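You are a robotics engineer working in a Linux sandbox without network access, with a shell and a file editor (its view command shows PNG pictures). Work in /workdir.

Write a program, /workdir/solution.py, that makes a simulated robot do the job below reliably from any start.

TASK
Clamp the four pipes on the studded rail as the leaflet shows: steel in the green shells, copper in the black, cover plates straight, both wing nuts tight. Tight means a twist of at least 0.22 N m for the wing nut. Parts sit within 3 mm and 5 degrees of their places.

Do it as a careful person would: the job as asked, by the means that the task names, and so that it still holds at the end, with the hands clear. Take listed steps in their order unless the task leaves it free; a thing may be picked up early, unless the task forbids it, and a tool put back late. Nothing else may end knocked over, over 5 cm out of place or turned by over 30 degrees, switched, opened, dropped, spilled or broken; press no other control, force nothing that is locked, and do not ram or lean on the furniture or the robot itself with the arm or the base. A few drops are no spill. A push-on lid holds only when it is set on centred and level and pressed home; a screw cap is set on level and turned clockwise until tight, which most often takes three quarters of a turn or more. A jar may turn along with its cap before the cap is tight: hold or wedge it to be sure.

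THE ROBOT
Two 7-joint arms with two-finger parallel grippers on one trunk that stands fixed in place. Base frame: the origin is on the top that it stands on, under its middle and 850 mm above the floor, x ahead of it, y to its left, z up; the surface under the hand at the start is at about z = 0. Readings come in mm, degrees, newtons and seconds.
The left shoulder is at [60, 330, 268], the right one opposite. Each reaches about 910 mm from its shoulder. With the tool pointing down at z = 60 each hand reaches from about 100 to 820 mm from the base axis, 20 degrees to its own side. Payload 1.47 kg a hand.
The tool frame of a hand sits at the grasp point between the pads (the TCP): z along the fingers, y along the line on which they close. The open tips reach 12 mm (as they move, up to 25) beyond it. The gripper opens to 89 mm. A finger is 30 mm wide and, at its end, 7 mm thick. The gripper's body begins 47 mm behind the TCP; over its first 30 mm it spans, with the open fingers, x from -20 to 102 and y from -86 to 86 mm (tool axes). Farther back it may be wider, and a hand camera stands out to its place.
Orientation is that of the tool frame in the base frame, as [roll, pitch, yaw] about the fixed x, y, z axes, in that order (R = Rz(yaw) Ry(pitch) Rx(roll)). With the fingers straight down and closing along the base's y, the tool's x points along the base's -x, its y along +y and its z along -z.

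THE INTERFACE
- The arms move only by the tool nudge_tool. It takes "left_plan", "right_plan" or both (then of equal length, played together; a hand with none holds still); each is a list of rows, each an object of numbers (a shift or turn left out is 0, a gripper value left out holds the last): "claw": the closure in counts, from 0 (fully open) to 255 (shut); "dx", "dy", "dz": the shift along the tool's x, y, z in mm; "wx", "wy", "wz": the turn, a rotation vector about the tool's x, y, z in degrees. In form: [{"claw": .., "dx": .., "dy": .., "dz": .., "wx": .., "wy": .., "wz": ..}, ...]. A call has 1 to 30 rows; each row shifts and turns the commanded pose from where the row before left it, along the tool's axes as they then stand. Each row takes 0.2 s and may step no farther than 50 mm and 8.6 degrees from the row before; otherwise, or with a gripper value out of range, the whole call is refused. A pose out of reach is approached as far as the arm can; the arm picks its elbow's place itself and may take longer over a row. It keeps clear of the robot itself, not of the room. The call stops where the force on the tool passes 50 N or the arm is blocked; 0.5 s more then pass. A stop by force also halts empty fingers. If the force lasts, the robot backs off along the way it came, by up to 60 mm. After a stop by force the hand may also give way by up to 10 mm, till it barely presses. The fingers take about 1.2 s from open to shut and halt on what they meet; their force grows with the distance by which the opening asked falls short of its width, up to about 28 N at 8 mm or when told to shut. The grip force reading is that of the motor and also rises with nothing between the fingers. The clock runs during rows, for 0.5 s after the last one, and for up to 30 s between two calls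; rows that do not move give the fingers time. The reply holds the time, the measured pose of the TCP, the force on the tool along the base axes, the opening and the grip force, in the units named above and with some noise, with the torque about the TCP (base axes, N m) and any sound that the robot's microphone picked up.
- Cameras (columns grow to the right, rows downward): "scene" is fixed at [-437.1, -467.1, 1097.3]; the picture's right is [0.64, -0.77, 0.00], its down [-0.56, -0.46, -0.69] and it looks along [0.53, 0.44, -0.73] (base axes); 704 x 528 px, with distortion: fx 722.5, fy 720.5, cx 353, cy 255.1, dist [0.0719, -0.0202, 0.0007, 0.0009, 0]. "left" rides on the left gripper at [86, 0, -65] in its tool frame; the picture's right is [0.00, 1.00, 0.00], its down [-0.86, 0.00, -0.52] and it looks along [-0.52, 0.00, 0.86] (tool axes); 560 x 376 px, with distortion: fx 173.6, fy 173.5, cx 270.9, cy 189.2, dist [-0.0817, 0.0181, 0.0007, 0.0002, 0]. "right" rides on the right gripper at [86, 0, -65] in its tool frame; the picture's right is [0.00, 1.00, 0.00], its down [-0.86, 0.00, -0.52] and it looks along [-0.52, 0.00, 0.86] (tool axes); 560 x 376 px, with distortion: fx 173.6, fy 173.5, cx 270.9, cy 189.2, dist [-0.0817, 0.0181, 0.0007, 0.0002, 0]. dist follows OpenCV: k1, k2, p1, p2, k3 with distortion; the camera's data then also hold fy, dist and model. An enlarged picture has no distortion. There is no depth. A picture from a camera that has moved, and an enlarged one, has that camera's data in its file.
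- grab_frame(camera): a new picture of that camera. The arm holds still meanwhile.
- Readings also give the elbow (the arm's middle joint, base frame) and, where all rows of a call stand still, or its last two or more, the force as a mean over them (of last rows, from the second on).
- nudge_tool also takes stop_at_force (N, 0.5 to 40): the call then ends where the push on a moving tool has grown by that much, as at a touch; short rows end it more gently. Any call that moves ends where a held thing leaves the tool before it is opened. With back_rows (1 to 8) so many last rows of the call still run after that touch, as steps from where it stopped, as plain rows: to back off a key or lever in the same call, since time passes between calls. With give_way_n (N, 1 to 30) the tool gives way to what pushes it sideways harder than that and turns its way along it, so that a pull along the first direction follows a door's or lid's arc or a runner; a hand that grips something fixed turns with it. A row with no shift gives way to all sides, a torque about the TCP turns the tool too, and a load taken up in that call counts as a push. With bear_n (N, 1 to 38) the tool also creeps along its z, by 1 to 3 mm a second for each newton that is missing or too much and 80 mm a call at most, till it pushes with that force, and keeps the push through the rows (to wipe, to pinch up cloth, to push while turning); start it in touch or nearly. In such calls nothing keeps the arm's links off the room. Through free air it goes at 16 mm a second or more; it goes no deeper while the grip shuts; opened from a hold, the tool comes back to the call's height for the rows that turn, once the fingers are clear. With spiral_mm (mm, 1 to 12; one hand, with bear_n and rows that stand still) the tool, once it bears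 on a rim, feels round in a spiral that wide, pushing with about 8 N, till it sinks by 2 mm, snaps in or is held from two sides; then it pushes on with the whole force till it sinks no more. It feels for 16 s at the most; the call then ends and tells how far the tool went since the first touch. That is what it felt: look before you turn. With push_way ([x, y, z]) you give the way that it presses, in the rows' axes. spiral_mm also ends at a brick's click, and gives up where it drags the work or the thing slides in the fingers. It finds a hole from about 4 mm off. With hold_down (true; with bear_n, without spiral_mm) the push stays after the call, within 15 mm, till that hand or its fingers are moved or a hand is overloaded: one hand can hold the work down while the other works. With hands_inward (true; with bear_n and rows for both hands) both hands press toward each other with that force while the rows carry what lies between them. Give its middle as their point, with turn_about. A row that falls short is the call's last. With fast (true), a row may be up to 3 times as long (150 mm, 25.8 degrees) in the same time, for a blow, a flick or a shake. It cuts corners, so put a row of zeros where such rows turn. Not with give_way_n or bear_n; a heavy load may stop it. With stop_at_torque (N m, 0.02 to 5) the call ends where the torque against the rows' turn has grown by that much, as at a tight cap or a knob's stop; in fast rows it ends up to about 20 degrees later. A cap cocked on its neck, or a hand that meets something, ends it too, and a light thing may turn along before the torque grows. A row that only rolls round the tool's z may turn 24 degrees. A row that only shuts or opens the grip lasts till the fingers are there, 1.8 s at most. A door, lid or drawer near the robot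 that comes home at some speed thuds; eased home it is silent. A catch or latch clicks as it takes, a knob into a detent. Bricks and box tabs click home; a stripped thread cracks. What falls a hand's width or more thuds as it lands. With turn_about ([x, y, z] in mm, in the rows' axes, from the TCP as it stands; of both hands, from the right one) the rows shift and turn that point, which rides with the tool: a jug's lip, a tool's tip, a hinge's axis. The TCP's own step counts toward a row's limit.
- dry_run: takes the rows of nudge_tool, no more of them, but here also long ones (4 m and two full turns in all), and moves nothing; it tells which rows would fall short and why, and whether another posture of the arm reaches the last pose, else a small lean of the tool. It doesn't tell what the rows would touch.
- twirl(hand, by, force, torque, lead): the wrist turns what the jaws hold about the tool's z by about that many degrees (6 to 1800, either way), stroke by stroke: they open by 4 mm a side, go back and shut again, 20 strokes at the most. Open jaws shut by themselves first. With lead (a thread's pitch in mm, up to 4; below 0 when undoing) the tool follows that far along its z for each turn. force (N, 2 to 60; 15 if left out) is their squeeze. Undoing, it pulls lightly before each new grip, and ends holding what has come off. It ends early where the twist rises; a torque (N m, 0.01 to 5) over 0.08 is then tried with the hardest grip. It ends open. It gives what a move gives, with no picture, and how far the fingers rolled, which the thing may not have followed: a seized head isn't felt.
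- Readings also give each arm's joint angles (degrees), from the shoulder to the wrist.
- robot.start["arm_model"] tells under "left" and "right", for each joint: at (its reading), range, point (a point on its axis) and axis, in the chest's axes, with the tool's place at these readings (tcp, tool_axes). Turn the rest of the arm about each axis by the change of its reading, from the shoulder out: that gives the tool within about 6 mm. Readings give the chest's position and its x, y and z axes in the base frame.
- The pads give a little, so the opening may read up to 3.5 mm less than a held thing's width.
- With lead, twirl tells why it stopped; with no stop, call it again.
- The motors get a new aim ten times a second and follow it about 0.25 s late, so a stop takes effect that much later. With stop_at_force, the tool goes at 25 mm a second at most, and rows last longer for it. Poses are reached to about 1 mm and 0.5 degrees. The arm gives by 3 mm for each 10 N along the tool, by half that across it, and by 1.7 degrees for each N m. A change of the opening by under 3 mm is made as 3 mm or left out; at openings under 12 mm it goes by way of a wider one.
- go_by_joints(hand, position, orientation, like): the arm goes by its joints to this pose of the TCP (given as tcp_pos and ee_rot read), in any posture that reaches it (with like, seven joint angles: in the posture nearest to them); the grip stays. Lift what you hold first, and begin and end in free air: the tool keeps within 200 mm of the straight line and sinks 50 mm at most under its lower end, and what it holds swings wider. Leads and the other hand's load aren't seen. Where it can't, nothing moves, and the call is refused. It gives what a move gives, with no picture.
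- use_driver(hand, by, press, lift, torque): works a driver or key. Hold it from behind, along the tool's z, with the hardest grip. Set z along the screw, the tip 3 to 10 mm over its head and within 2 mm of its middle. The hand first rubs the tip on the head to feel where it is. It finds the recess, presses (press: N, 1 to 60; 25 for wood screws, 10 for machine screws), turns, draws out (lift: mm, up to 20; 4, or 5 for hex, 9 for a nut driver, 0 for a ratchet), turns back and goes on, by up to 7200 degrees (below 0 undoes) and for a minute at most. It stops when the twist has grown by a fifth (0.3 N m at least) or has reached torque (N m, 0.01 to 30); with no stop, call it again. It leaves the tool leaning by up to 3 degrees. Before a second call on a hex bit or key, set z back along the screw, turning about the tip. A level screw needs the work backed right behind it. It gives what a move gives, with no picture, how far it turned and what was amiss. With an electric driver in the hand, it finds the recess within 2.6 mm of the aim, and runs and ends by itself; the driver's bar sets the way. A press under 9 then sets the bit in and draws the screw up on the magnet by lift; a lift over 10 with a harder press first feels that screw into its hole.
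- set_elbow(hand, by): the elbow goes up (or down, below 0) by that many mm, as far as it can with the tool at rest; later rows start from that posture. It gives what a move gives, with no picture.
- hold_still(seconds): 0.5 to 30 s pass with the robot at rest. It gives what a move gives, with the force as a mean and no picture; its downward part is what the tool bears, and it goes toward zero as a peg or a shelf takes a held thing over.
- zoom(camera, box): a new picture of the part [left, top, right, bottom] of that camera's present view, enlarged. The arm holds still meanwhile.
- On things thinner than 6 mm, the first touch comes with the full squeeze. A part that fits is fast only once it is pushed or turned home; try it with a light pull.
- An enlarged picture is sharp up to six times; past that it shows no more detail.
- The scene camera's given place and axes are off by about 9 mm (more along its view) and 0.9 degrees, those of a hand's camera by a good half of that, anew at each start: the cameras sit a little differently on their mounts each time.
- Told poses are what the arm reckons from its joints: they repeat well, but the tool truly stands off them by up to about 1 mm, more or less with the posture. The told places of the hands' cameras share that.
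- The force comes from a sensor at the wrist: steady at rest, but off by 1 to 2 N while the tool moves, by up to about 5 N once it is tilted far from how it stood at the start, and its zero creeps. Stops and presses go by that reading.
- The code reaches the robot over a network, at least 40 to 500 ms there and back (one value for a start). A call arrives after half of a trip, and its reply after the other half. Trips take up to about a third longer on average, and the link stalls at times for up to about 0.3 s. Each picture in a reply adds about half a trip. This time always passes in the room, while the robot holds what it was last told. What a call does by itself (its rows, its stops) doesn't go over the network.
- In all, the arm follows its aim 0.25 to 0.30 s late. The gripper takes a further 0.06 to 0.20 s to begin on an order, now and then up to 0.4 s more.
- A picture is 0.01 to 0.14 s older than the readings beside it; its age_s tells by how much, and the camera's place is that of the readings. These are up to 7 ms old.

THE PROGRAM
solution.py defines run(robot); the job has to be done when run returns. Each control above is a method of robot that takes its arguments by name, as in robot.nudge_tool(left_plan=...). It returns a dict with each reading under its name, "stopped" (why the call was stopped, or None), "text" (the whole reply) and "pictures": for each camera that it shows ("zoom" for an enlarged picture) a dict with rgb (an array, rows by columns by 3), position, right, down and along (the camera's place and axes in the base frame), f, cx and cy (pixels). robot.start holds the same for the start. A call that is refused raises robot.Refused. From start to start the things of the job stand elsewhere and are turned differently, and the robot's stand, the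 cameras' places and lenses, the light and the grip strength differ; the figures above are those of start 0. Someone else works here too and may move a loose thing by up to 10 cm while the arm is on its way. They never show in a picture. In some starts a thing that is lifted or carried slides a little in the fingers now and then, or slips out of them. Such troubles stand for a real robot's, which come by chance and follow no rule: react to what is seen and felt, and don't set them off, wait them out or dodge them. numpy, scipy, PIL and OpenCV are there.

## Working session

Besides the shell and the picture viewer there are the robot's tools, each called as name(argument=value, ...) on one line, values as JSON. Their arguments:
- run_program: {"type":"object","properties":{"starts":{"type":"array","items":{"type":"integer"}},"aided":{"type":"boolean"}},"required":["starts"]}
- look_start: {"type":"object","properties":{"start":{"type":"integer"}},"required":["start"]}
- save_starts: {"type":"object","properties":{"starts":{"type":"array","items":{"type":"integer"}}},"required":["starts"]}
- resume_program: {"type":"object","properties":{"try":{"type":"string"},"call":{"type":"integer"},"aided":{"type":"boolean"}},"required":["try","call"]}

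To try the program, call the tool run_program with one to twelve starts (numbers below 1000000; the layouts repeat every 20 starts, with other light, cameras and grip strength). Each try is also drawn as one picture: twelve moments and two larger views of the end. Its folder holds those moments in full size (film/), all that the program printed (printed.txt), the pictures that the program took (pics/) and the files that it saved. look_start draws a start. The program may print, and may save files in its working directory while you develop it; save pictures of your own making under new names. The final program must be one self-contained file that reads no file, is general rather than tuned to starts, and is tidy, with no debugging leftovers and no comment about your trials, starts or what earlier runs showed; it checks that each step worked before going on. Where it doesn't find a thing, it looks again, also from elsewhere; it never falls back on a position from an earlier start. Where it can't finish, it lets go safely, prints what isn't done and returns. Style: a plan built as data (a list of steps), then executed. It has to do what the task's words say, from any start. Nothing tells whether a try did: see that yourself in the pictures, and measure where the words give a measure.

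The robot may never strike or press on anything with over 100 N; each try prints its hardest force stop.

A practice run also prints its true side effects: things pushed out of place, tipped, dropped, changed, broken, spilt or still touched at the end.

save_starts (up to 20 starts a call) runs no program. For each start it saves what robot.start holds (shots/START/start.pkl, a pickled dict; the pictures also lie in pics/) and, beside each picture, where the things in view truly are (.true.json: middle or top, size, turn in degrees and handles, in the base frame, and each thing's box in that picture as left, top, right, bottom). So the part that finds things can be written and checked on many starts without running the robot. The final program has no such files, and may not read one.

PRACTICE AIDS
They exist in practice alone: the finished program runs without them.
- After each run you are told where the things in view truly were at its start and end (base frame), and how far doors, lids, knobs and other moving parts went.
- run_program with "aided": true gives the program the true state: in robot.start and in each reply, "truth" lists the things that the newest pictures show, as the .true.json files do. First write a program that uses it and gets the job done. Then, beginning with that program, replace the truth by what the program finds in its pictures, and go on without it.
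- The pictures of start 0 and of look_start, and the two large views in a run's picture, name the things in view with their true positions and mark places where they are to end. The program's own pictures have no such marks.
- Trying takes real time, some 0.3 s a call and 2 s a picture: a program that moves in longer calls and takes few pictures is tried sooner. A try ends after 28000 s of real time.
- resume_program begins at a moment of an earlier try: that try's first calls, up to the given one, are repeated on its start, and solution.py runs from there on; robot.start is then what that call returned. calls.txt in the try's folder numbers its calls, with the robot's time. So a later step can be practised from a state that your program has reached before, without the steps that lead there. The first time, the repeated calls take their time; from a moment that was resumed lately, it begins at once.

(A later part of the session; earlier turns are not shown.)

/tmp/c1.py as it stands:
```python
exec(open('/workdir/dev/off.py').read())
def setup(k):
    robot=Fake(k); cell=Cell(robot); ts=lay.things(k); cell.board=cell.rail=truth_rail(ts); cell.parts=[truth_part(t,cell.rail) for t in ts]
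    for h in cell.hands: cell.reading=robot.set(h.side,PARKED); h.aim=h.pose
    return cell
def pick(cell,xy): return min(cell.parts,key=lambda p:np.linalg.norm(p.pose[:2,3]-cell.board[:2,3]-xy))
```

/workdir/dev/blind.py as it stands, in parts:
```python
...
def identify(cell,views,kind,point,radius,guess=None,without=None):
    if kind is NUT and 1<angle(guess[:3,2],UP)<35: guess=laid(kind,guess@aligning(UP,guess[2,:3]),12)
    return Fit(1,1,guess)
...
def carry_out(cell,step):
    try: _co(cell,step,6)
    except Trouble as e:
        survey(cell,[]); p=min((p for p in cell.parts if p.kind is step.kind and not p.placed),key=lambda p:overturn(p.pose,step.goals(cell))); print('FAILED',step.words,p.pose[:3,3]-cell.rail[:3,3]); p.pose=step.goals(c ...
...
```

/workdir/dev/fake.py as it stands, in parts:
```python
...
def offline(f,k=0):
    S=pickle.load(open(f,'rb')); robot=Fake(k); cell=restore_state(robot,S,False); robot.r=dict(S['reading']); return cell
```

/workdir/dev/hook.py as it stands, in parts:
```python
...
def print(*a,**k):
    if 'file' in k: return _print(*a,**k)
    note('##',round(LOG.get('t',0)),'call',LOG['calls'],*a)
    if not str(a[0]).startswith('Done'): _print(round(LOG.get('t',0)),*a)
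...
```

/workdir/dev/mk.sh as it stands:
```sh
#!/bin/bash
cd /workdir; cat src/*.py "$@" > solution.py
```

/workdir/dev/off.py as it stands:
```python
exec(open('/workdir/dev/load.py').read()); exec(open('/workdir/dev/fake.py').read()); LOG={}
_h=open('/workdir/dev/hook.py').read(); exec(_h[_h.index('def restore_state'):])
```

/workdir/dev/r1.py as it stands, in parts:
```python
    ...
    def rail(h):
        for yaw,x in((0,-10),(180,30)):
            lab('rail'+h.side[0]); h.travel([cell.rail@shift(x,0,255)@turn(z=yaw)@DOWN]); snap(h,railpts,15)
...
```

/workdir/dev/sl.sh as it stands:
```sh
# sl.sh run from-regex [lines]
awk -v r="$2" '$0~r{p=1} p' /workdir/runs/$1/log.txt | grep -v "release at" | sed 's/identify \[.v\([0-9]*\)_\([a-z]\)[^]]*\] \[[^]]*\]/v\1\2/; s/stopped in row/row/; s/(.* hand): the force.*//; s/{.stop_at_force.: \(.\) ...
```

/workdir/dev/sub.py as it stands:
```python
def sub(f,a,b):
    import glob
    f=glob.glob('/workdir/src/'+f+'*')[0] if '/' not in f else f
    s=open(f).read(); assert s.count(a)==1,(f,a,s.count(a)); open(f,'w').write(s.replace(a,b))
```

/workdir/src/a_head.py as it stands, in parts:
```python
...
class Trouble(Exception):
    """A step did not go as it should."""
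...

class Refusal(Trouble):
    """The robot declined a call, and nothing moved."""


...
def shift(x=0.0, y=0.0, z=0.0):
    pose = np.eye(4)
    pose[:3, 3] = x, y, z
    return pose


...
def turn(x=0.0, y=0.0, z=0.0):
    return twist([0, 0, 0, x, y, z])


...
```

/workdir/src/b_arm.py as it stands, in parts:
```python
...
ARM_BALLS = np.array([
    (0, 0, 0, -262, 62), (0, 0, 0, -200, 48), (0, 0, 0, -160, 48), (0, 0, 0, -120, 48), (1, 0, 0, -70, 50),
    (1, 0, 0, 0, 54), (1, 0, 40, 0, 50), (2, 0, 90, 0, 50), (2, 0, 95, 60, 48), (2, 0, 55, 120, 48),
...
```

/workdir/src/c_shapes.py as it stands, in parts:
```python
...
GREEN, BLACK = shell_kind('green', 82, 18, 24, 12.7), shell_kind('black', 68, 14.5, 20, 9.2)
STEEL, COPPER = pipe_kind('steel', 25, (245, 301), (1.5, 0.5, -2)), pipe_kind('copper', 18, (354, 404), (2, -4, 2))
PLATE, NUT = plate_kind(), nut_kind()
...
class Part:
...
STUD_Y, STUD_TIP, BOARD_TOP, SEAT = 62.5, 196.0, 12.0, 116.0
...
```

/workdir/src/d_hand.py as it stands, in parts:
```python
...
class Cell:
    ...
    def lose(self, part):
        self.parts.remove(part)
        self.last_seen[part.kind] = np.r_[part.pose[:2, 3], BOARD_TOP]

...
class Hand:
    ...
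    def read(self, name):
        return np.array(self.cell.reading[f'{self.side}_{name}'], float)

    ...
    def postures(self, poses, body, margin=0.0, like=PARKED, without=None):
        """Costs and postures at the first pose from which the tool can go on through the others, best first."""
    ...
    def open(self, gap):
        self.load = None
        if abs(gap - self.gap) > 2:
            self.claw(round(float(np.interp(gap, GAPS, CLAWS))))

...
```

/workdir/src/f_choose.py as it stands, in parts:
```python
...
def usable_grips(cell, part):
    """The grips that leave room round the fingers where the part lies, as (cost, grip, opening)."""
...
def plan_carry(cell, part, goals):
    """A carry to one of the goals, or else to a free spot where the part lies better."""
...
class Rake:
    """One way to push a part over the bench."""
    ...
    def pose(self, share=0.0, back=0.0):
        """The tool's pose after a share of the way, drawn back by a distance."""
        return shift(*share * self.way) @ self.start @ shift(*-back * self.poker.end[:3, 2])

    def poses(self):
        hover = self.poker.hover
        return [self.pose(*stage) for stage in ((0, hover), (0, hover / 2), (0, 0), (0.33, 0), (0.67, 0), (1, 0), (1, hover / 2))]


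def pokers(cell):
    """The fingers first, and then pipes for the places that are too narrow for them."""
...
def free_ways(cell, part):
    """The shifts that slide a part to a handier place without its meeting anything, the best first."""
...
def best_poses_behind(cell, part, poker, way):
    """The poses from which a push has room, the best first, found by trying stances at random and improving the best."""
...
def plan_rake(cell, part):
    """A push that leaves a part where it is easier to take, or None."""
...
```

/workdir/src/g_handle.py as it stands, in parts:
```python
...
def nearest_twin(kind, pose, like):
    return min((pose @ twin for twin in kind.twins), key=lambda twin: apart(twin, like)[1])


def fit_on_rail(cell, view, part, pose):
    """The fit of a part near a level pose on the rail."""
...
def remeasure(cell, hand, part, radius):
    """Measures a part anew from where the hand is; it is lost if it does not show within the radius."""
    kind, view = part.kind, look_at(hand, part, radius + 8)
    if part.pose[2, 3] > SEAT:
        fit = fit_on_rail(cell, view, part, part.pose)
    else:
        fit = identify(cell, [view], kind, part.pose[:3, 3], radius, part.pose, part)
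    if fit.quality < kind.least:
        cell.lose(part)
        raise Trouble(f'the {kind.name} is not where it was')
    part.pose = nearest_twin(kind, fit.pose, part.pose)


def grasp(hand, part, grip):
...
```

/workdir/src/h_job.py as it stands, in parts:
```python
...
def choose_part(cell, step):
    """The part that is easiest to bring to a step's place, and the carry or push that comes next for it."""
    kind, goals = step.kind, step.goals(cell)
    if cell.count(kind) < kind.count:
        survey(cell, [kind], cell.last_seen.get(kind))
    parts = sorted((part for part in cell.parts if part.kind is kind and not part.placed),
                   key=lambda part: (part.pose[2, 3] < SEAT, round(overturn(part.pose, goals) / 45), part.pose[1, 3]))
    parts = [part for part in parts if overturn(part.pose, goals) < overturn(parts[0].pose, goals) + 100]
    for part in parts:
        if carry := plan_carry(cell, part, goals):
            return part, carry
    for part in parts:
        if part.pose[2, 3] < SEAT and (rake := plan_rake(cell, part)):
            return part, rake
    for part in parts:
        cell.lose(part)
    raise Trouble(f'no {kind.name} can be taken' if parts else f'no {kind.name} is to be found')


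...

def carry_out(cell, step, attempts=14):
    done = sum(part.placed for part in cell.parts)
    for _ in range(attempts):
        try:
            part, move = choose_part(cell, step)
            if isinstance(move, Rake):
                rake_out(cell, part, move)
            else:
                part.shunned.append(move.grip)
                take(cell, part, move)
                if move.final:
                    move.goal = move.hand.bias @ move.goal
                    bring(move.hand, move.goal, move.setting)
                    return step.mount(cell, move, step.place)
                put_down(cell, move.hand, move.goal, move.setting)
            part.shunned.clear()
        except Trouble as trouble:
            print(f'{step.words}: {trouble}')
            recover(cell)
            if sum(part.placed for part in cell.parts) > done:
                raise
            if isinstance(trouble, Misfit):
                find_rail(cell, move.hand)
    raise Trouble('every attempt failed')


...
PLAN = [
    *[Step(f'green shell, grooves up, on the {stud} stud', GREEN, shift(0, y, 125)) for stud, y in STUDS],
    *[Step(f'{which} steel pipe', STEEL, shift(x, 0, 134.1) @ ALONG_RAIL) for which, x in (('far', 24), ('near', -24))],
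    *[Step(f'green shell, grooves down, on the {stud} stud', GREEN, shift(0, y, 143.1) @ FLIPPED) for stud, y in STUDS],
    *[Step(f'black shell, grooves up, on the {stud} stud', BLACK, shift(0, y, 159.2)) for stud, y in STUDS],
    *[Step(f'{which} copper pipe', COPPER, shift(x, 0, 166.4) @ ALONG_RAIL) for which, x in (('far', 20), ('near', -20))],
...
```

run_program(starts=[16,36], aided=true)

```text
start 16: the program ran to its end; ended at 263 s after 127 calls; force stops 0; side effects: none; picture: runs/036_start16/film.png
truly, at the start (base frame, mm): green clamp shell middle [270.0, -13.0, 21.0], turned -40.0 degrees; green clamp shell middle [190.0, -100.0, 21.0], turned -90.0 degrees; green clamp shell middle [190.0, -170.0, 21.0], turned -90.0 degrees; green clamp shell middle [190.0, -240.0, 21.0], turned -90.0 degrees; steel pipe middle [290.0, 395.0, 32.0], turned 0.0 degrees; steel pipe middle [290.0, 451.0, 32.0], turned 0.0 degrees; black clamp shell middle [315.0, 115.0, 19.0], turned -1.0 degrees; black clamp shell middle [477.0, -226.0, 19.0], turned -37.0 degrees; black clamp shell middle [291.0, -170.0, 19.0], turned -90.0 degrees; black clamp shell middle [291.0, -240.0, 19.0], turned -90.0 degrees; copper pipe middle [290.0, 504.0, 29.0], turned 0.0 degrees; copper pipe middle [290.0, 554.0, 29.0], turned 0.0 degrees; cover plate middle [390.0, -115.0, 24.0], turned -90.0 degrees; cover plate middle [390.0, -180.0, 24.0], turned -90.0 degrees; wing nut middle [298.0, -282.0, 9.0], turned -166.0 degrees; wing nut middle [517.0, -91.0, 20.0], turned -117.0 degrees
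truly, at the end (base frame, mm): green clamp shell middle [270.0, -13.0, 21.0], turned -40.0 degrees; green clamp shell middle [190.0, -100.0, 21.0], turned -90.0 degrees; green clamp shell middle [190.0, -170.0, 21.0], turned -90.0 degrees; green clamp shell middle [190.0, -240.0, 21.0], turned -90.0 degrees; steel pipe middle [290.0, 395.0, 32.0], turned 0.0 degrees; steel pipe middle [290.0, 451.0, 32.0], turned 0.0 degrees; black clamp shell middle [310.0, 86.0, 19.0], turned -2.0 degrees; black clamp shell middle [477.0, -226.0, 19.0], turned -37.0 degrees; black clamp shell middle [291.0, -170.0, 19.0], turned -90.0 degrees; black clamp shell middle [291.0, -240.0, 19.0], turned -90.0 degrees; copper pipe middle [290.0, 504.0, 29.0], turned 0.0 degrees; copper pipe middle [290.0, 554.0, 29.0], turned 0.0 degrees; cover plate middle [390.0, -115.0, 24.0], turned -90.0 degrees; cover plate middle [390.0, -180.0, 24.0], turned -90.0 degrees; wing nut middle [298.0, -282.0, 9.0], turned -166.0 degrees; wing nut middle [467.0, -138.0, 20.0], turned -139.0 degrees
100 black shell hard [array([ 79. , -35.1,  19.2])]
164 black shell hard [array([ 73.1, -63.8,  19.2])]
164 no rake
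164 wing nut hard [array([ 282. , -240.2,   20. ])]
194 wing nut hard [array([ 279.6, -243.4,   20. ])]
222 wing nut hard [array([ 272.6, -258.6,   20. ])]
251 wing nut hard []

start 36: the program ran to its end; ended at 282 s after 170 calls; force stops 0; side effects: none; picture: runs/036_start36/film.png
truly, at the start (base frame, mm): green clamp shell middle [270.0, -13.0, 21.0], turned -40.0 degrees; green clamp shell middle [190.0, -100.0, 21.0], turned -90.0 degrees; green clamp shell middle [190.0, -170.0, 21.0], turned -90.0 degrees; green clamp shell middle [190.0, -240.0, 21.0], turned -90.0 degrees; steel pipe middle [290.0, 395.0, 32.0], turned 0.0 degrees; steel pipe middle [290.0, 451.0, 32.0], turned 0.0 degrees; black clamp shell middle [315.0, 115.0, 19.0], turned -1.0 degrees; black clamp shell middle [477.0, -226.0, 19.0], turned -37.0 degrees; black clamp shell middle [291.0, -170.0, 19.0], turned -90.0 degrees; black clamp shell middle [291.0, -240.0, 19.0], turned -90.0 degrees; copper pipe middle [290.0, 504.0, 29.0], turned 0.0 degrees; copper pipe middle [290.0, 554.0, 29.0], turned 0.0 degrees; cover plate middle [390.0, -115.0, 24.0], turned -90.0 degrees; cover plate middle [390.0, -180.0, 24.0], turned -90.0 degrees; wing nut middle [298.0, -282.0, 9.0], turned -166.0 degrees; wing nut middle [517.0, -91.0, 20.0], turned -117.0 degrees
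truly, at the end (base frame, mm): green clamp shell middle [270.0, -13.0, 21.0], turned -40.0 degrees; green clamp shell middle [190.0, -100.0, 21.0], turned -90.0 degrees; green clamp shell middle [190.0, -170.0, 21.0], turned -90.0 degrees; green clamp shell middle [190.0, -240.0, 21.0], turned -90.0 degrees; steel pipe middle [290.0, 395.0, 32.0], turned 0.0 degrees; steel pipe middle [290.0, 451.0, 32.0], turned 0.0 degrees; black clamp shell middle [311.0, 62.0, 19.0], turned 1.0 degrees; black clamp shell middle [477.0, -226.0, 19.0], turned -37.0 degrees; black clamp shell middle [291.0, -170.0, 19.0], turned -90.0 degrees; black clamp shell middle [291.0, -240.0, 19.0], turned -90.0 degrees; copper pipe middle [290.0, 504.0, 29.0], turned 0.0 degrees; copper pipe middle [290.0, 554.0, 29.0], turned 0.0 degrees; cover plate middle [390.0, -115.0, 24.0], turned -90.0 degrees; cover plate middle [390.0, -180.0, 24.0], turned -90.0 degrees; wing nut middle [298.0, -282.0, 9.0], turned -166.0 degrees; wing nut middle [508.0, -102.0, 20.0], turned -115.0 degrees
82 black shell hard [array([ 80.5, -36.6,  19.2])]
138 black shell hard [array([ 76.4, -60.4,  19.2])]
188 black shell hard [array([ 77. , -60. ,  19.3])]
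239 black shell hard [array([ 76.2, -88. ,  19.2])]
239 no rake
239 wing nut hard [array([ 282.6, -241.6,   20. ])]
270 wing nut hard []
```

```bash
cd /workdir && bash dev/sl.sh 036_start16 "hard" 50; echo; bash dev/sl.sh 036_start36 "hard" 60 | grep -v "v0..e"
```

```text
## 100 call 61 black shell hard [array([79 , -35.1, 19.2])]
 rake 61 black shell [79 -35.1 19.2] left by [-8 -29 0.] tool z [-0.04 0.67 -0.74] y [1 0.03 -0.04] end [81.8 -21 26.3] [-0.02 -0.54 -0.84] PIPE
 take 61 copper pipe [55.6 354.5 29 ] left stage w 18.0 o 34 at [30.1 0 -3.8] lean 15 -> 15 goal [55.6 354.5 29 ] tip 0
 v038r -> [56.6 354.9 29 ] yaw -0.0 up [0 0 1.] q 0.57 err [1.4 -0.1 0 ] (yaw 0.0 tilt 0)
 gap 17.9 force [-0.5 0 -0.4] [0.1 0 -0.7 0 0 0 ]
 in hand 38 [0 0 0.] [0 0 0.] gap 17.9 err [1.4 0 0 ] (yaw 0.0 tilt 0)
 in hand 38 [0 0 0.] [0 0 0.] gap 17.9 err [1.5 0.1 -0.1] (yaw 0.0 tilt 0)
 move 81 f3 [0.6 0.2 -11.5] turn 0 gap 18 F [-0.8 0.1 0 ] 2.6s row 8 
 v039r -> [56.2 355.5 29 ] yaw -0.0 up [0 0 1.] q 0.57 err [1 0.5 0 ] (yaw 0.0 tilt 0)
 raked to [74.2 -52.3 19.5]
 v041e -> [73.1 -63.8 19.2] yaw 88.7 up [-0 -0 1.] q 0.48 err [-2 -0.8 0.2] (yaw -2.0 tilt 0)
## 164 call 89 black shell hard [array([73.1, -63.8, 19.2])]
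## 164 call 89 no rake
## 164 call 89 wing nut hard [array([282 , -240.2, 20 ])]
 rake 89 wing nut [282 -240.2 20 ] right by [-42 -42 0.] tool z [0.2 0.37 -0.91] y [-0.91 0.42 -0.03] end [278.2 -227.5 24.2] [0.2 0.37 -0.91] 
 v042r -> [282.1 -239.2 20 ] yaw -117.7 up [-0 1 0.] q 0.56 err [-0.1 0.8 0 ] (yaw -117.0 tilt 90)
 v043r -> [279.6 -243.4 20 ] yaw -111.1 up [0 1 0.] q 0.47 err [-0.6 0.6 0 ] (yaw -112.0 tilt 90)
 raked to [279.6 -243.4 20 ]
## 194 call 101 wing nut hard [array([279.6, -243.4, 20 ])]
 rake 101 wing nut [279.6 -243.4 20 ] right by [-42 -42 0.] tool z [0.45 0.38 -0.81] y [0.87 -0.39 0.3 ] end [293.7 -223.1 31.1] [0.45 0.38 -0.81] 
 v044r -> [279.4 -244.4 20 ] yaw -110.7 up [0 1 0.] q 0.59 err [-0.7 -0.5 0 ] (yaw -112.0 tilt 90)
 move 109 f6 [-16.3 -14.7 0.6] turn -0 gap 0 F [0 0.2 1.6] 2.5s row 8 
 v045r -> [272.6 -258.6 20 ] yaw -105.5 up [0 1 0.] q 0.60 err [-0.5 -0.6 0 ] (yaw -107.0 tilt 90)
 raked to [272.6 -258.6 20 ]
## 222 call 113 wing nut hard [array([272.6, -258.6, 20 ])]
 rake 113 wing nut [272.6 -258.6 20 ] right by [-42 -42 0.] tool z [0.41 0.22 -0.88] y [-0.9 -0.03 -0.43] end [293 -231.3 19.9] [0.41 0.22 -0.88] 
 v046r -> [272.5 -258.2 20 ] yaw -107.0 up [0 1 0.] q 0.55 err [-0.7 -0.2 0 ] (yaw -107.0 tilt 90)
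 v047r -> [231.3 -287.7 20 ] yaw -138.9 up [-0 1 0.] q 0.62 err [-0.9 -0.7 -0 ] (yaw -139.0 tilt 90)
 raked to [231.3 -287.7 20 ]
## 251 call 124 wing nut hard []

## 82 call 69 black shell hard [array([80.5, -36.6, 19.2])]
 rake 69 black shell [80.5 -36.6 19.2] left by [-8 -29 -0.] tool z [0.87 0.48 -0.09] y [0.38 -0.77 -0.51] end [78.5 -50 27.5] [-0.07 0.52 -0.85] PIPE
 take 69 copper pipe [54 355.2 29 ] left stage w 18.0 o 34 at [30.1 0 -3.8] lean 15 -> 15 goal [54 355.2 29 ] tip 0
 v045r -> [55.7 354.5 29 ] yaw 0.0 up [0 0 1.] q 0.58 err [0.4 0.6 0 ] (yaw 0.0 tilt 0)
 gap 17.5 force [0.3 -1.4 0 ] [0.4 0 -0.2 0 0 0 ]
 in hand 45 [0 0 0.] [0 0 0.] gap 17.5 err [0.4 -0.5 0 ] (yaw 0.0 tilt 0)
 in hand 45 [0 0 0.] [0 0 0.] gap 17.5 err [0.1 0.2 -0 ] (yaw 0.0 tilt 0)
 move 89 f3 [0.3 -0.4 -11.3] turn 0 gap 18 F [-0.2 -0.1 0.1] 2.2s row 8 
 v046r -> [55.9 354.2 29 ] yaw 0.0 up [0 0 1.] q 0.58 err [0.6 0.2 0 ] (yaw 0.0 tilt 0)
 raked to [75.9 -53.8 19.5]
## 138 call 98 black shell hard [array([76.4, -60.4, 19.2])]
 rake 98 black shell [76.4 -60.4 19.2] left by [0 -30 -0.] tool z [-0.12 -0.73 -0.67] y [-0.99 0.06 0.11] end [75.6 -9 19.1] [-0.07 0.46 -0.88] PIPE
 take 98 copper pipe [55.9 354.2 29 ] left stage w 18.0 o 34 at [30.1 0 -3.8] lean 15 -> 15 goal [55.9 354.2 29 ] tip 0
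 v049r -> [56.1 354.5 29 ] yaw 0.0 up [0 0 1.] q 0.55 err [0.8 0.6 0 ] (yaw 0.0 tilt 0)
 gap 18.0 force [0.4 -0.4 0.3] [0.1 0 -0.6 0 -0.1 0 ]
 in hand 49 [0 0 0.] [0 0 0.] gap 18.0 err [0.8 0.4 -0 ] (yaw 0.0 tilt 0)
 move 112 f3 [-0.6 5 -10.7] turn 0 gap 18 F [0 0.5 -0.5] 1.8s row 6 
 in hand 49 [0 0 0.] [0 0 0.] gap 18.0 err [0.9 -0.1 -0.4] (yaw 0.0 tilt 1)
 move 118 f3 [-0.7 -0.3 -11.7] turn -0 gap 18 F [0.5 -0.3 0.2] 2.2s row 8 
 v050r -> [55.9 354.9 29 ] yaw 0.0 up [0 0 1.] q 0.60 err [0.6 0.9 0 ] (yaw 0.0 tilt 0)
 raked to [76.4 -60.4 19.2]
## 188 call 127 black shell hard [array([77 , -60 , 19.3])]
 rake 127 black shell [77 -60 19.3] left by [0 -30 -0.] tool z [-0.05 -0.85 -0.52] y [-0.99 0.09 -0.05] end [77.8 -11.7 17 ] [0.07 0.27 -0.96] PIPE
 take 127 copper pipe [55.9 354.9 29 ] left stage w 18.0 o 34 at [30.1 0 -3.8] lean 15 -> 15 goal [55.9 354.9 29 ] tip 0
 v053r -> [55.7 355.2 29 ] yaw 0.0 up [0 0 1.] q 0.57 err [0.4 1.2 0 ] (yaw 0.0 tilt 0)
 gap 17.5 force [0.4 -1.4 -0.2] [-0.2 0 -1.1 0 0.2 0 ]
 in hand 53 [0 0 0.] [0 0 0.] gap 17.5 err [0.4 0.6 0 ] (yaw 0.0 tilt 0)
 in hand 53 [0 0 0.] [0 0 0.] gap 17.5 err [0.8 -0.4 -0.3] (yaw 0.0 tilt 0)
 move 148 f3 [0.4 0.1 -10 ] turn 0 gap 18 F [0.3 -0.5 -1.3] 2.2s row 8 
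 v054r -> [56.1 354.9 29 ] yaw 0.0 up [0 0 1.] q 0.57 err [0.8 0.9 0 ] (yaw 0.0 tilt 0)
 raked to [76.6 -78.3 19 ]
## 239 call 156 black shell hard [array([76.2, -88 , 19.2])]
## 239 call 156 no rake
## 239 call 156 wing nut hard [array([282.6, -241.6, 20 ])]
 rake 156 wing nut [282.6 -241.6 20 ] right by [-52 -30 -0.] tool z [0.12 0.28 -0.95] y [0.41 0.86 0.31] end [289.6 -228 25.8] [0.12 0.28 -0.95] 
 v057r -> [282.5 -240.6 20 ] yaw -117.7 up [-0 1 0.] q 0.56 err [0.2 0.4 0 ] (yaw -117.0 tilt 90)
 move 164 f6 [-14.6 -8.3 0.3] turn 0 gap 0 F [-0.5 0.1 -0.5] 1.8s row 6 
 v058r -> [273.8 -251.5 20 ] yaw -114.1 up [0 1 0.] q 0.52 err [0.6 0.5 0 ] (yaw -115.0 tilt 90)
 raked to [273.8 -251.5 20 ]
## 270 call 168 wing nut hard []
```

```bash
cd /workdir && cat > /tmp/c10.py <<'E'
exec(open('/tmp/c1.py').read())
cell=setup(16); p=pick(cell,(80,-35)); P=p.pose.copy()
gs=[q for q in cell.parts if q.kind is GREEN]; 
for q,s in zip(gs,[PLAN[i] for i in (0,1,4,5)]): q.pose=cell.rail@s.place; q.placed=True
for q,s in zip([q for q in cell.parts if q.kind is STEEL],PLAN[2:4]): q.pose=cell.rail@s.place; q.placed=True
pks=list(pokers(cell)); print([(k.hands[0].side,k.end[:3,3].round(),k.end[:3,2]) for k in pks])
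for dx,dy in ((0,0),(-7,-29),(-4,-53),(-4,-90),(-4,-120)):
    p.pose=shift(dx,dy)@P
    print('at',p.pose[:2,3]-cell.board[:2,3],'grips',len(usable_grips(cell,p)))
    for w in list(free_ways(cell,p))[:8]:
        out=[]
        for pk in pks:
            ps=best_poses_behind(cell,p,pk,w)
            out.append((len(ps),sum(bool(h.postures(Rake(pk,h,t,w).poses(),pk.balls,without=p)) for t in ps for h in pk.hands)))
        print('  ',w.round(),out)
E
python3 /tmp/c10.py
```

```text
[('right', array([ 0.,  0., 24.]), array([0., 0., 1.])), ('left', array([-136.,    0.,   58.]), array([-0.97,  0.  ,  0.26]))]
at [ 80. -35.] grips 0
   [ -8. -29.   0.] [(0, 0), (8, 6)]
   [ -0. -60.   0.] [(0, 0), (4, 1)]
   [ -0. -30.   0.] [(0, 0), (6, 6)]
   [-8. 29.  0.] [(0, 0), (6, 2)]
at [ 73. -64.] grips 0
   [  -0. -120.    0.] [(0, 0), (8, 6)]
   [ -0. -60.   0.] [(0, 0), (4, 4)]
   [ -0. -30.   0.] [(0, 0), (5, 4)]
at [ 76. -88.] grips 0
   [  -0. -120.    0.] [(5, 7), (10, 3)]
   [ -8. -29.   0.] [(0, 0), (7, 2)]
   [ -0. -60.   0.] [(3, 4), (10, 5)]
   [ -0. -30.   0.] [(2, 4), (7, 6)]
at [  76. -125.] grips 0
   [-85. -85.   0.] [(2, 2), (9, 2)]
   [ -60. -104.    0.] [(3, 2), (9, 0)]
   [ -31. -116.    0.] [(10, 11), (10, 0)]
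   [-42. -42.   0.] [(5, 7), (6, 2)]
   [-30. -52.   0.] [(3, 4), (10, 1)]
   [  -0. -120.    0.] [(10, 13), (10, 3)]
   [-16. -58.   0.] [(6, 5), (9, 4)]
   [-15. -26.   0.] [(6, 11), (7, 1)]
at [  76. -155.] grips 0
   [-104.  -60.    0.] [(0, 0), (5, 0)]
   [-85. -85.   0.] [(2, 0), (6, 0)]
   [-116.  -31.    0.] [(0, 0), (8, 4)]
   [ -60. -104.    0.] [(6, 2), (10, 2)]
   [-52. -30.   0.] [(1, 2), (3, 3)]
   [-58. -16.   0.] [(0, 0), (6, 0)]
   [-42. -42.   0.] [(1, 2), (8, 3)]
   [-30. -52.   0.] [(4, 6), (10, 5)]
```

```bash
cd /workdir && cat > /tmp/c11.py <<'E'
exec(open('/workdir/dev/off.py').read())
fs=sorted(glob.glob('runs/032_start125/s*_choose.pkl'))
for f in fs[::-1]:
    cell=offline(f,5); ns=[p for p in cell.parts if p.kind is NUT and not p.placed and p.pose[0,3]<160]
    if ns: break
p=ns[0]; print(f,p.pose)
goals=PLAN[-1].goals(cell)
t=time.time(); c=plan_carry(cell,p,goals); print(len(usable_grips(cell,p)),c and (c.hand.side,c.final,c.grip.width,(p.pose@c.grip.pose)[:3,2]),time.time()-t)
t=time.time(); r=plan_rake(cell,p); print(r and (r.hand.side,r.way,r.start[:3,2]),time.time()-t)
E
python3 /tmp/c11.py
```

```text
Traceback (most recent call last):
  File "/tmp/c11.py", line 6, in <module>
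    p=ns[0]; print(f,p.pose)
      ~~^^^
IndexError: list index out of range
```

```bash
cd /workdir && tail -22 runs/032_start125/log.txt | cut -c1-200; ls runs/032_start125/s*_choose.pkl | tail -20 | xargs -n1 basename | tr '\n' ' '
```

```text
## 1068 call 562 wing nut tight on the right stud: no wing nut can be taken
  identify ['v178_examine-r-wing'] [-143. -460.   20.] -> [-143.1 -464.2   10.5] yaw 72.8 up [0. 0. 1.] q 0.47 err [ 0.4  0.3 -0.5] (yaw -107.0 tilt 0)
## 1086 call 567 wing nut tight on the right stud: no wing nut can be taken
  identify ['v180_examine-r-wing'] [-137. -467.   20.] -> [-142.8 -463.7   10.5] yaw 73.4 up [0. 0. 1.] q 0.52 err [ 0.7  0.7 -0.5] (yaw -107.0 tilt 0)
## 1100 call 571 wing nut tight on the right stud: no wing nut can be taken
  identify ['v182_examine-r-wing'] [-143. -460.   20.] -> [-142.8 -464.9   10.5] yaw 73.2 up [0. 0. 1.] q 0.47 err [ 0.7 -0.5 -0.5] (yaw -107.0 tilt 0)
## 1114 call 575 wing nut tight on the right stud: no wing nut can be taken
  identify ['v184_examine-r-wing'] [-143. -466.   20.] -> [-142.6 -463.9   10.5] yaw 72.8 up [ 0. -0.  1.] q 0.45 err [ 0.9  0.5 -0.5] (yaw -107.0 tilt 0)
## 1131 call 580 wing nut tight on the right stud: no wing nut can be taken
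  identify ['v186_examine-r-wing'] [-143. -460.   20.] -> [-143.2 -464.4   10.5] yaw 73.0 up [0. 0. 1.] q 0.46 err [ 0.2  0.  -0.5] (yaw -107.0 tilt 0)
## 1149 call 585 wing nut tight on the right stud: no wing nut can be taken
  identify ['v188_examine-r-wing'] [-143. -466.   20.] -> [-142.6 -464.2   10.5] yaw 72.9 up [ 0. -0.  1.] q 0.40 err [ 0.8  0.3 -0.5] (yaw -107.0 tilt 0)
## 1167 call 590 wing nut tight on the right stud: no wing nut can be taken
  identify ['v190_examine-r-wing'] [-143. -460.   20.] -> [-143.4 -464.7   10.5] yaw 73.3 up [-0.  0.  1.] q 0.43 err [ 0.1 -0.3 -0.5] (yaw -107.0 tilt 0)
## 1184 call 595 wing nut tight on the right stud: no wing nut can be taken
  identify ['v192_examine-r-wing'] [-143. -466.   20.] -> [-142.5 -464.6   10.5] yaw 72.9 up [ 0. -0.  1.] q 0.44 err [ 0.9 -0.2 -0.5] (yaw -107.0 tilt 0)
## 1200 call 600 wing nut tight on the right stud: no wing nut can be taken
  identify ['v194_examine-r-wing'] [-143. -460.   20.] -> [-142.8 -464.4   10.5] yaw 72.9 up [-0. -0.  1.] q 0.43 err [ 0.7  0.  -0.5] (yaw -107.0 tilt 0)
## 1217 call 605 wing nut tight on the right stud: no wing nut can be taken
  identify ['v196_examine-r-wing'] [-146. -466.   20.] -> [-143.1 -464.2   10.5] yaw 72.7 up [ 0. -0.  1.] q 0.44 err [ 0.4  0.2 -0.5] (yaw -107.0 tilt 0)
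## 1233 call 610 wing nut tight on the right stud: no wing nut can be taken
## 1233 call 610 Stopped: every attempt failed. Not done: wing nut tight on the right stud.
s258_choose.pkl s278_choose.pkl s292_choose.pkl s304_choose.pkl s321_choose.pkl s339_choose.pkl s457_choose.pkl s549_choose.pkl s553_choose.pkl s557_choose.pkl s562_choose.pkl s567_choose.pkl s571_choose.pkl s575_choose.pkl s580_choose.pkl s585_choose.pkl s590_choose.pkl s595_choose.pkl s600_choose.pkl s605_choose.pkl 
```

```bash
cd /workdir && cat > /tmp/c11.py <<'E'
exec(open('/workdir/dev/off.py').read())
cell=offline('runs/032_start125/s605_choose.pkl',5)
for y0,yaw in ((-464.4,73),(-464.4,0),(-464.4,130)):
  p=Part(NUT,cell.board@shift(-143,y0,10.5)@turn(z=yaw)); cell.parts.append(p)
  goals=PLAN[-1].goals(cell)
  t=time.time(); c=plan_carry(cell,p,goals); print(len(usable_grips(cell,p)),c and (c.hand.side,c.final,c.grip.width,(p.pose@c.grip.pose)[:3,2]),time.time()-t)
  t=time.time(); r=plan_rake(cell,p); print(r and (r.hand.side,r.way,r.start[:3,2]),time.time()-t)
  cell.parts.remove(p)
E
python3 /tmp/c11.py
```

```text
252 None 3.729771375656128
None 8.828198194503784
198 None 3.5386898517608643
None 6.346276044845581
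116 None 2.4296681880950928
None 8.137969255447388
```

```bash
cd /workdir && grep -h "on rail" runs/03[0-2]*/log.txt runs/029*/log.txt | sed 's/.*v[0-9]*_\([a-z]*\)-.-\([a-z]*\).* q \([-0-9.]*\).*/\1 \2 \3/' | sort -k2,2 -k3,3n | awk '{k=$1" "$2; a[k]=a[k]" "$3} END{for(k in a) print k":"a[k]}' | cut -c1-200; grep -h "^##" runs/032*/log.txt | grep -v Done | sed 's/## [0-9]* call [0-9]* //' | sort | uniq -c | sort -rn | cut -c1-200
```

```text
measuremounted steel: 1.35 1.37 1.39 1.44 1.49 1.52 1.54 1.55 1.56 1.57 1.58 1.59 1.60 1.63 1.64 1.64 1.67 1.70 1.77 1.79
remeasure green: 0.18
measuremounted copper: 1.15 1.18 1.27 1.28 1.28 1.28 1.29 1.30 1.31 1.31 1.33 1.34 1.35 1.38
measuremounted cover: 0.45 0.48 0.49 0.50 0.53 0.53 0.54 0.63 0.74 0.79 0.80 0.81
measuremounted black: 0.47 0.51 0.52 0.55 0.56 0.56 0.57 0.58 0.59 0.59 0.59 0.60 0.61 0.62 0.62 0.63 0.64 0.68 0.69 0.72 0.72 0.73 0.74 0.74 0.74 0.77 0.77 0.79
measuremounted green: 0.42 0.50 0.53 0.54 0.54 0.55 0.55 0.55 0.55 0.57 0.57 0.58 0.60 0.65 0.66 0.66 0.68 0.69 0.69 0.69 0.70 0.70 0.70 0.70 0.71 0.71 0.71 0.71 0.72 0.73 0.73 0.90
     22 cover plate on the right stud: the cover plate is not where it was
     14 wing nut tight on the right stud: no wing nut can be taken
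     11 green shell, grooves down, on the right stud: no green shell is to be found
      6 cover plate on the right stud: the cover plate needs another push
      4 cover plate on the right stud: the fingers did not get hold of the cover plate
      4 cover plate on the right stud: the cover plate needs another grip
      2 wing nut tight on the left stud: the wing nut slipped out of the fingers
      2 cover plate on the left stud: the cover plate needs another grip
      2 cover plate on the left stud: the cover plate is not where it was
      2 Stopped: every attempt failed. Not done: cover plate on the right stud; wing nut tight on the left stud; wing nut tight on the right stud.
      1 wing nut tight on the right stud: the wing nut slipped out of the fingers
      1 green shell, grooves up, on the right stud: the green shell needs another push
      1 green shell, grooves up, on the right stud: the green shell needs another grip
      1 green shell, grooves up, on the right stud: the green shell is not where it was
      1 green shell, grooves up, on the right stud: the green shell did not come to its seat
      1 green shell, grooves up, on the right stud: the fingers did not get hold of the green shell
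      1 green shell, grooves down, on the right stud: the green shell needs another grip
      1 green shell, grooves down, on the right stud: the green shell is not where it was
      1 green shell, grooves down, on the right stud: the fingers did not get hold of the green shell
      1 green shell, grooves down, on the left stud: the green shell needs another grip
      1 cover plate on the left stud: the cover plate slipped out of the fingers
      1 black shell, grooves up, on the right stud: the black shell needs another push
      1 black shell, grooves up, on the right stud: the black shell needs another grip
      1 black shell, grooves down, on the left stud: the fingers did not get hold of the black shell
      1 black shell, grooves down, on the left stud: the black shell slipped out of the fingers
      1 black shell, grooves down, on the left stud: the black shell is not where it was
      1 Stopped: every attempt failed. Not done: wing nut tight on the right stud.
      1 Stopped: every attempt failed. Not done: green shell, grooves down, on the right stud; black shell, grooves up, on the left stud; black shell, grooves up, on the right stud; far copper pipe; n
```

```bash
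cd /workdir && bash dev/sl.sh 032_start120 "Done: cover plate on the left" 26; echo;  bash dev/sl.sh 032_start124 "Done: black shell, grooves down, on the right" 40
```

```text
## 626 call 360 Done: cover plate on the left stud
 rake 360 cover plate [154.1 -262.5 23.5] right by [-106 -28 0.] tool z [-0.48 0.13 -0.87] y [0.26 0.97 0 ] tip z 23.0
 v102r -> [154.6 -261.9 23.5] yaw -1.4 up [0 0 1.] q 0.60 err [-0.3 -0.4 -0.5] (yaw -91.0 tilt 0)
 v103r -> [82.6 -273.2 14.5] yaw 173.8 up [0 0 1.] q 0.13 err [-11.2 1.3 -0.5] (yaw -96.0 tilt 0)
## 653 call 372 cover plate on the right stud: the cover plate is not where it was
 v105e -> [155.4 -260 24.5] yaw -0.2 up [0 -0.32 0.95] q -0.10 err [61.6 14.5 9.5] (yaw -96.0 tilt 0)
 v106e -> [158.5 -336.6 23.5] yaw -0.1 up [-0 -0 1.] q -0.20 err [64.6 -62.1 8.5] (yaw -96.0 tilt 0)
 v107e -> [94.1 -274.2 14.5] yaw 173.9 up [0 -0 1.] q 0.55 err [0.2 0.3 -0.5] (yaw -96.0 tilt 0)
 rake 378 cover plate [94.1 -274.2 14.5] right by [-55 -95 0.] tool z [0.48 0.13 -0.87] y [-0.26 0.97 0 ] tip z 23.0
 v108r -> [93.2 -275.2 14.5] yaw -5.7 up [0 0 1.] q 0.48 err [-0.6 -0.7 -0.5] (yaw -96.0 tilt 0)
 v109r -> [74.8 -333.8 14.5] yaw 0.2 up [0 -0 1.] q -0.32 err [-19.1 -59.3 -0.5] (yaw -96.0 tilt 0)
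## 682 call 389 cover plate on the right stud: the cover plate is not where it was
 v111e -> [156.8 -263.5 23.6] yaw 0.0 up [0 0 1.] q -0.11 err [63 11 8.6] (yaw -96.0 tilt 0)
 v112e -> [156.6 -325.9 23.6] yaw -0.1 up [0 -0 1.] q -0.10 err [62.7 -51.4 8.6] (yaw -96.0 tilt 0)
 v113e -> [94.6 -273.8 14.5] yaw 173.8 up [0 0 1.] q 0.43 err [0.7 0.7 -0.5] (yaw -96.0 tilt 0)
 rake 394 cover plate [94.6 -273.8 14.5] right by [-78 -78 0.] tool z [0.22 0.13 -0.97] y [0.84 0.48 0.26] tip z 23.0
 v114r -> [93.9 -274.6 14.5] yaw -6.2 up [-0 0 1.] q 0.55 err [0 -0.1 -0.5] (yaw -96.0 tilt 0)
 v115r -> [28.7 -382.5 14.5] yaw 128.1 up [-0 -0 1.] q -0.34 err [-65.1 -108 -0.5] (yaw -96.0 tilt 0)
## 710 call 405 cover plate on the right stud: the cover plate is not where it was
 v117e -> [156.6 -270.9 23.5] yaw 4.7 up [-0 -0 1.] q -0.23 err [62.7 3.6 8.5] (yaw -96.0 tilt 0)
 v118e -> [156.9 -336.9 23.5] yaw -0.5 up [0 -0 1.] q -0.16 err [63.1 -62.4 8.5] (yaw -96.0 tilt 0)
 v119e -> [94.8 -274.4 14.5] yaw 173.9 up [0 -0 1.] q 0.56 err [0.9 0.1 -0.5] (yaw -96.0 tilt 0)
 rake 410 cover plate [94.8 -274.4 14.5] right by [-78 -78 0.] tool z [0.22 0.13 -0.97] y [-0.84 -0.48 -0.26] tip z 23.0
 v120r -> [94 -275 14.5] yaw -6.2 up [0 -0 1.] q 0.47 err [0.1 -0.5 -0.5] (yaw -96.0 tilt 0)
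 v121r -> [-1.5 -323.7 14.5] yaw 120.5 up [-0 -0 1.] q -0.34 err [-95.3 -49.2 -0.5] (yaw -96.0 tilt 0)
## 738 call 421 cover plate on the right stud: the cover plate is not where it was

## 642 call 338 Done: black shell, grooves down, on the right stud
 take 338 cover plate [156.7 -326.5 23.5] right FINAL w 66.0 o 82 at [0 0 -2.4] lean 0 -> 0 goal [-0.1 62.5 183.3] tip 0
 v082r -> [154.4 -327.9 23.5] yaw -0.3 up [-0 -0 1.] q 0.62 err [-1 1.6 -0.5] (yaw -90.0 tilt 0)
 gap 65.9 force [0 0.6 0.3] [-0.5 0 -0.1 0 0.1 0 ]
 in hand 83 [-0.3 -0.2 0.1] [-0.2 0.2 0 ] gap 65.9 err [0.4 1.6 -0.5] (yaw -90.0 tilt 0)
 in hand 84 [-0.2 0.2 0.2] [-0.5 0.1 -0 ] gap 65.9 err [-0.3 -1 -1 ] (yaw 90.0 tilt 0)
 move 353 {'bear_n': 4} [0 0.5 -19.7] turn -0 gap 66 F [-0.7 -1.4 3.2] 3.3s 
 rail ['v085_measuremounted-r-cover'] [235.7 148.9 -0 ] 0.1 q 0.34
 on rail v085_measuremounted-r-cover [0.2 -0.3 0 0 0 -0.4] q 0.53 err [0.3 -1.4 0.3] (yaw 90.0 tilt 0)
## 675 call 356 Done: cover plate on the left stud
 rake 356 cover plate [156.8 -261 23.5] right by [58 -16 0.] tool z [0.48 0.13 -0.87] y [-0.84 -0.22 -0.5 ] tip z 23.0
 v086r -> [153.9 -264.1 23.5] yaw -0.2 up [-0 -0 1.] q 0.57 err [-1.5 0.3 -0.5] (yaw -90.0 tilt 0)
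## 690 call 361 cover plate on the right stud: the cover plate needs another push
 rake 361 cover plate [153.9 -264.1 23.5] right by [-106 -28 0.] tool z [-0.25 0.07 -0.97] y [0.26 0.97 0 ] tip z 23.0
 v087r -> [156.6 -263.5 23.5] yaw -0.0 up [0 -0 1.] q 0.61 err [1.2 1 -0.5] (yaw -90.0 tilt 0)
 v088r -> [80.8 -277.2 15.9] yaw -1.3 up [-0.08 0.04 1 ] q 0.07 err [-15.7 1.2 0.9] (yaw -91.0 tilt 0)
## 721 call 374 cover plate on the right stud: the cover plate is not where it was
 v090e -> [161.2 -256.4 23.7] yaw -0.3 up [0.02 -0.29 0.96] q -0.12 err [64.8 22 8.7] (yaw -91.0 tilt 0)
 v091e -> [155.4 -333.2 24 ] yaw -0.2 up [-0.11 -0.09 0.99] q -0.14 err [58.9 -54.7 9 ] (yaw -91.0 tilt 0)
 v092e -> [98 -275.2 15.3] yaw 178.9 up [0 -0 1.] q 0.59 err [1.5 3.2 0.3] (yaw -91.0 tilt 0)
 rake 380 cover plate [98 -275.2 15.3] right by [-78 -78 0.] tool z [0.26 -0 -0.97] y [-0 -1 0.] tip z 23.0
 v093r -> [96.7 -279.3 18.5] yaw -1.4 up [0.06 -0 1 ] q 0.61 err [0.3 -0.9 3.5] (yaw -91.0 tilt 0)
## 736 call 384 cover plate on the right stud: the cover plate needs another push
 take 384 cover plate [96.7 -279.3 18.5] right FINAL w 30.0 o 38 at [0 0 -2.4] lean 4 -> 0 goal [0.1 -62.5 183.3] tip 0
 v094r -> [97.2 -279.1 18.7] yaw -0.5 up [0.05 -0.04 1 ] q 0.46 err [0.8 -0.7 3.7] (yaw -91.0 tilt 0)
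## 749 call 392 cover plate on the right stud: the fingers did not get hold of the cover plate
 take 392 cover plate [97.2 -279.1 18.7] right FINAL w 30.0 o 38 at [10 0 -2.4] lean 4 -> 0 goal [0.1 -62.5 183.3] tip 0
 v095r -> [97.7 -272.6 15.3] yaw 0.5 up [-0 0 1.] q 0.57 err [1.3 1.8 0.3] (yaw -90.0 tilt 0)
## 756 call 395 cover plate on the right stud: the cover plate needs another grip
 rake 395 cover plate [97.7 -272.6 15.3] right by [-78 -78 0.] tool z [0.22 0.13 -0.97] y [0.84 0.48 0.26] tip z 23.0
 v096r -> [98.2 -274.4 15.3] yaw 0.1 up [0 0 1.] q 0.57 err [1.8 0 0.3] (yaw -90.0 tilt 0)
 v097r -> [32 -385.3 14.5] yaw 130.4 up [-0 0 1.] q -0.32 err [-64.4 -110.8 -0.5] (yaw -90.0 tilt 0)
## 780 call 406 cover plate on the right stud: the cover plate is not where it was
 v099e -> [163.2 -266.5 23.9] yaw 10.2 up [0 0.13 0.99] q -0.20 err [66.8 7.9 8.9] (yaw -90.0 tilt 0)
 v100e -> [161.6 -335.3 23.5] yaw -0.3 up [0 -0 1.] q -0.15 err [65.1 -60.9 8.5] (yaw -90.0 tilt 0)
 v101e -> [98.1 -273.5 21.7] yaw 0.5 up [-0 0 1.] q 0.52 err [1.6 0.9 6.7] (yaw -90.0 tilt 0)
 rake 411 cover plate [98.1 -273.5 21.7] left by [-78 -78 0.] tool z [0.13 0.22 -0.97] y [-0.48 -0.84 -0.26] tip z 23.0
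 v102r -> [99.8 -276.5 19.9] yaw 0.9 up [0.08 -0.03 1 ] q 0.29 err [3.3 -2.1 4.9] (yaw -90.0 tilt 0)
## 796 call 417 cover plate on the right stud: the cover plate is not where it was
 v104e -> [146.7 -275.2 23.5] yaw 1.8 up [-0 0 1.] q -0.26 err [50.2 -0.8 8.5] (yaw -90.0 tilt 0)
```

```bash
cd /workdir && python3 - <<'E'
exec(open('dev/sub.py').read())
sub('b_',"(0, 0, 0, -262, 62)","(0, 0, 0, -240, 48)")
sub('a_','''class Refusal(Trouble):''','''class Impasse(Trouble):
    """No part is known that could be taken for a step."""


class Refusal(Trouble):''')
sub('h_',"    raise Trouble(f'no {kind.name} can be taken'","    raise Impasse(f'no {kind.name} can be taken'")
sub('h_',"""def carry_out(cell, step, attempts=14):
    done = sum(part.placed for part in cell.parts)
""","""def carry_out(cell, step, attempts=20):
    done, impasses = sum(part.placed for part in cell.parts), 0
""")
sub('h_',"""            if sum(part.placed for part in cell.parts) > done:
""","""            impasses += isinstance(trouble, Impasse)
            if impasses > 3 or sum(part.placed for part in cell.parts) > done:
""")
sub('g_',"""        fit = fit_on_rail(cell, view, part, part.pose)
    else:
        fit = identify(cell, [view], kind, part.pose[:3, 3], radius, part.pose, part)
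    if fit.quality < kind.least:
        cell.lose(part)
        raise Trouble(f'the {kind.name} is not where it was')
    part.pose = nearest_twin(kind, fit.pose, part.pose)
""","""        fit = fit_on_rail(cell, view, part, part.pose)
    else:
        fit = identify(cell, [view], kind, part.pose[:3, 3], radius, part.pose, part)
    if fit.quality > kind.least:
        part.pose = nearest_twin(kind, fit.pose, part.pose)
    elif kind.cap_tint or part.pose[2, 3] < SEAT:       # what is on a stud cannot have left it
        cell.lose(part)
        raise Trouble(f'the {kind.name} is not where it was')
""")
E
dev/mk.sh dev/hook.py
```

```text
(no output)
```

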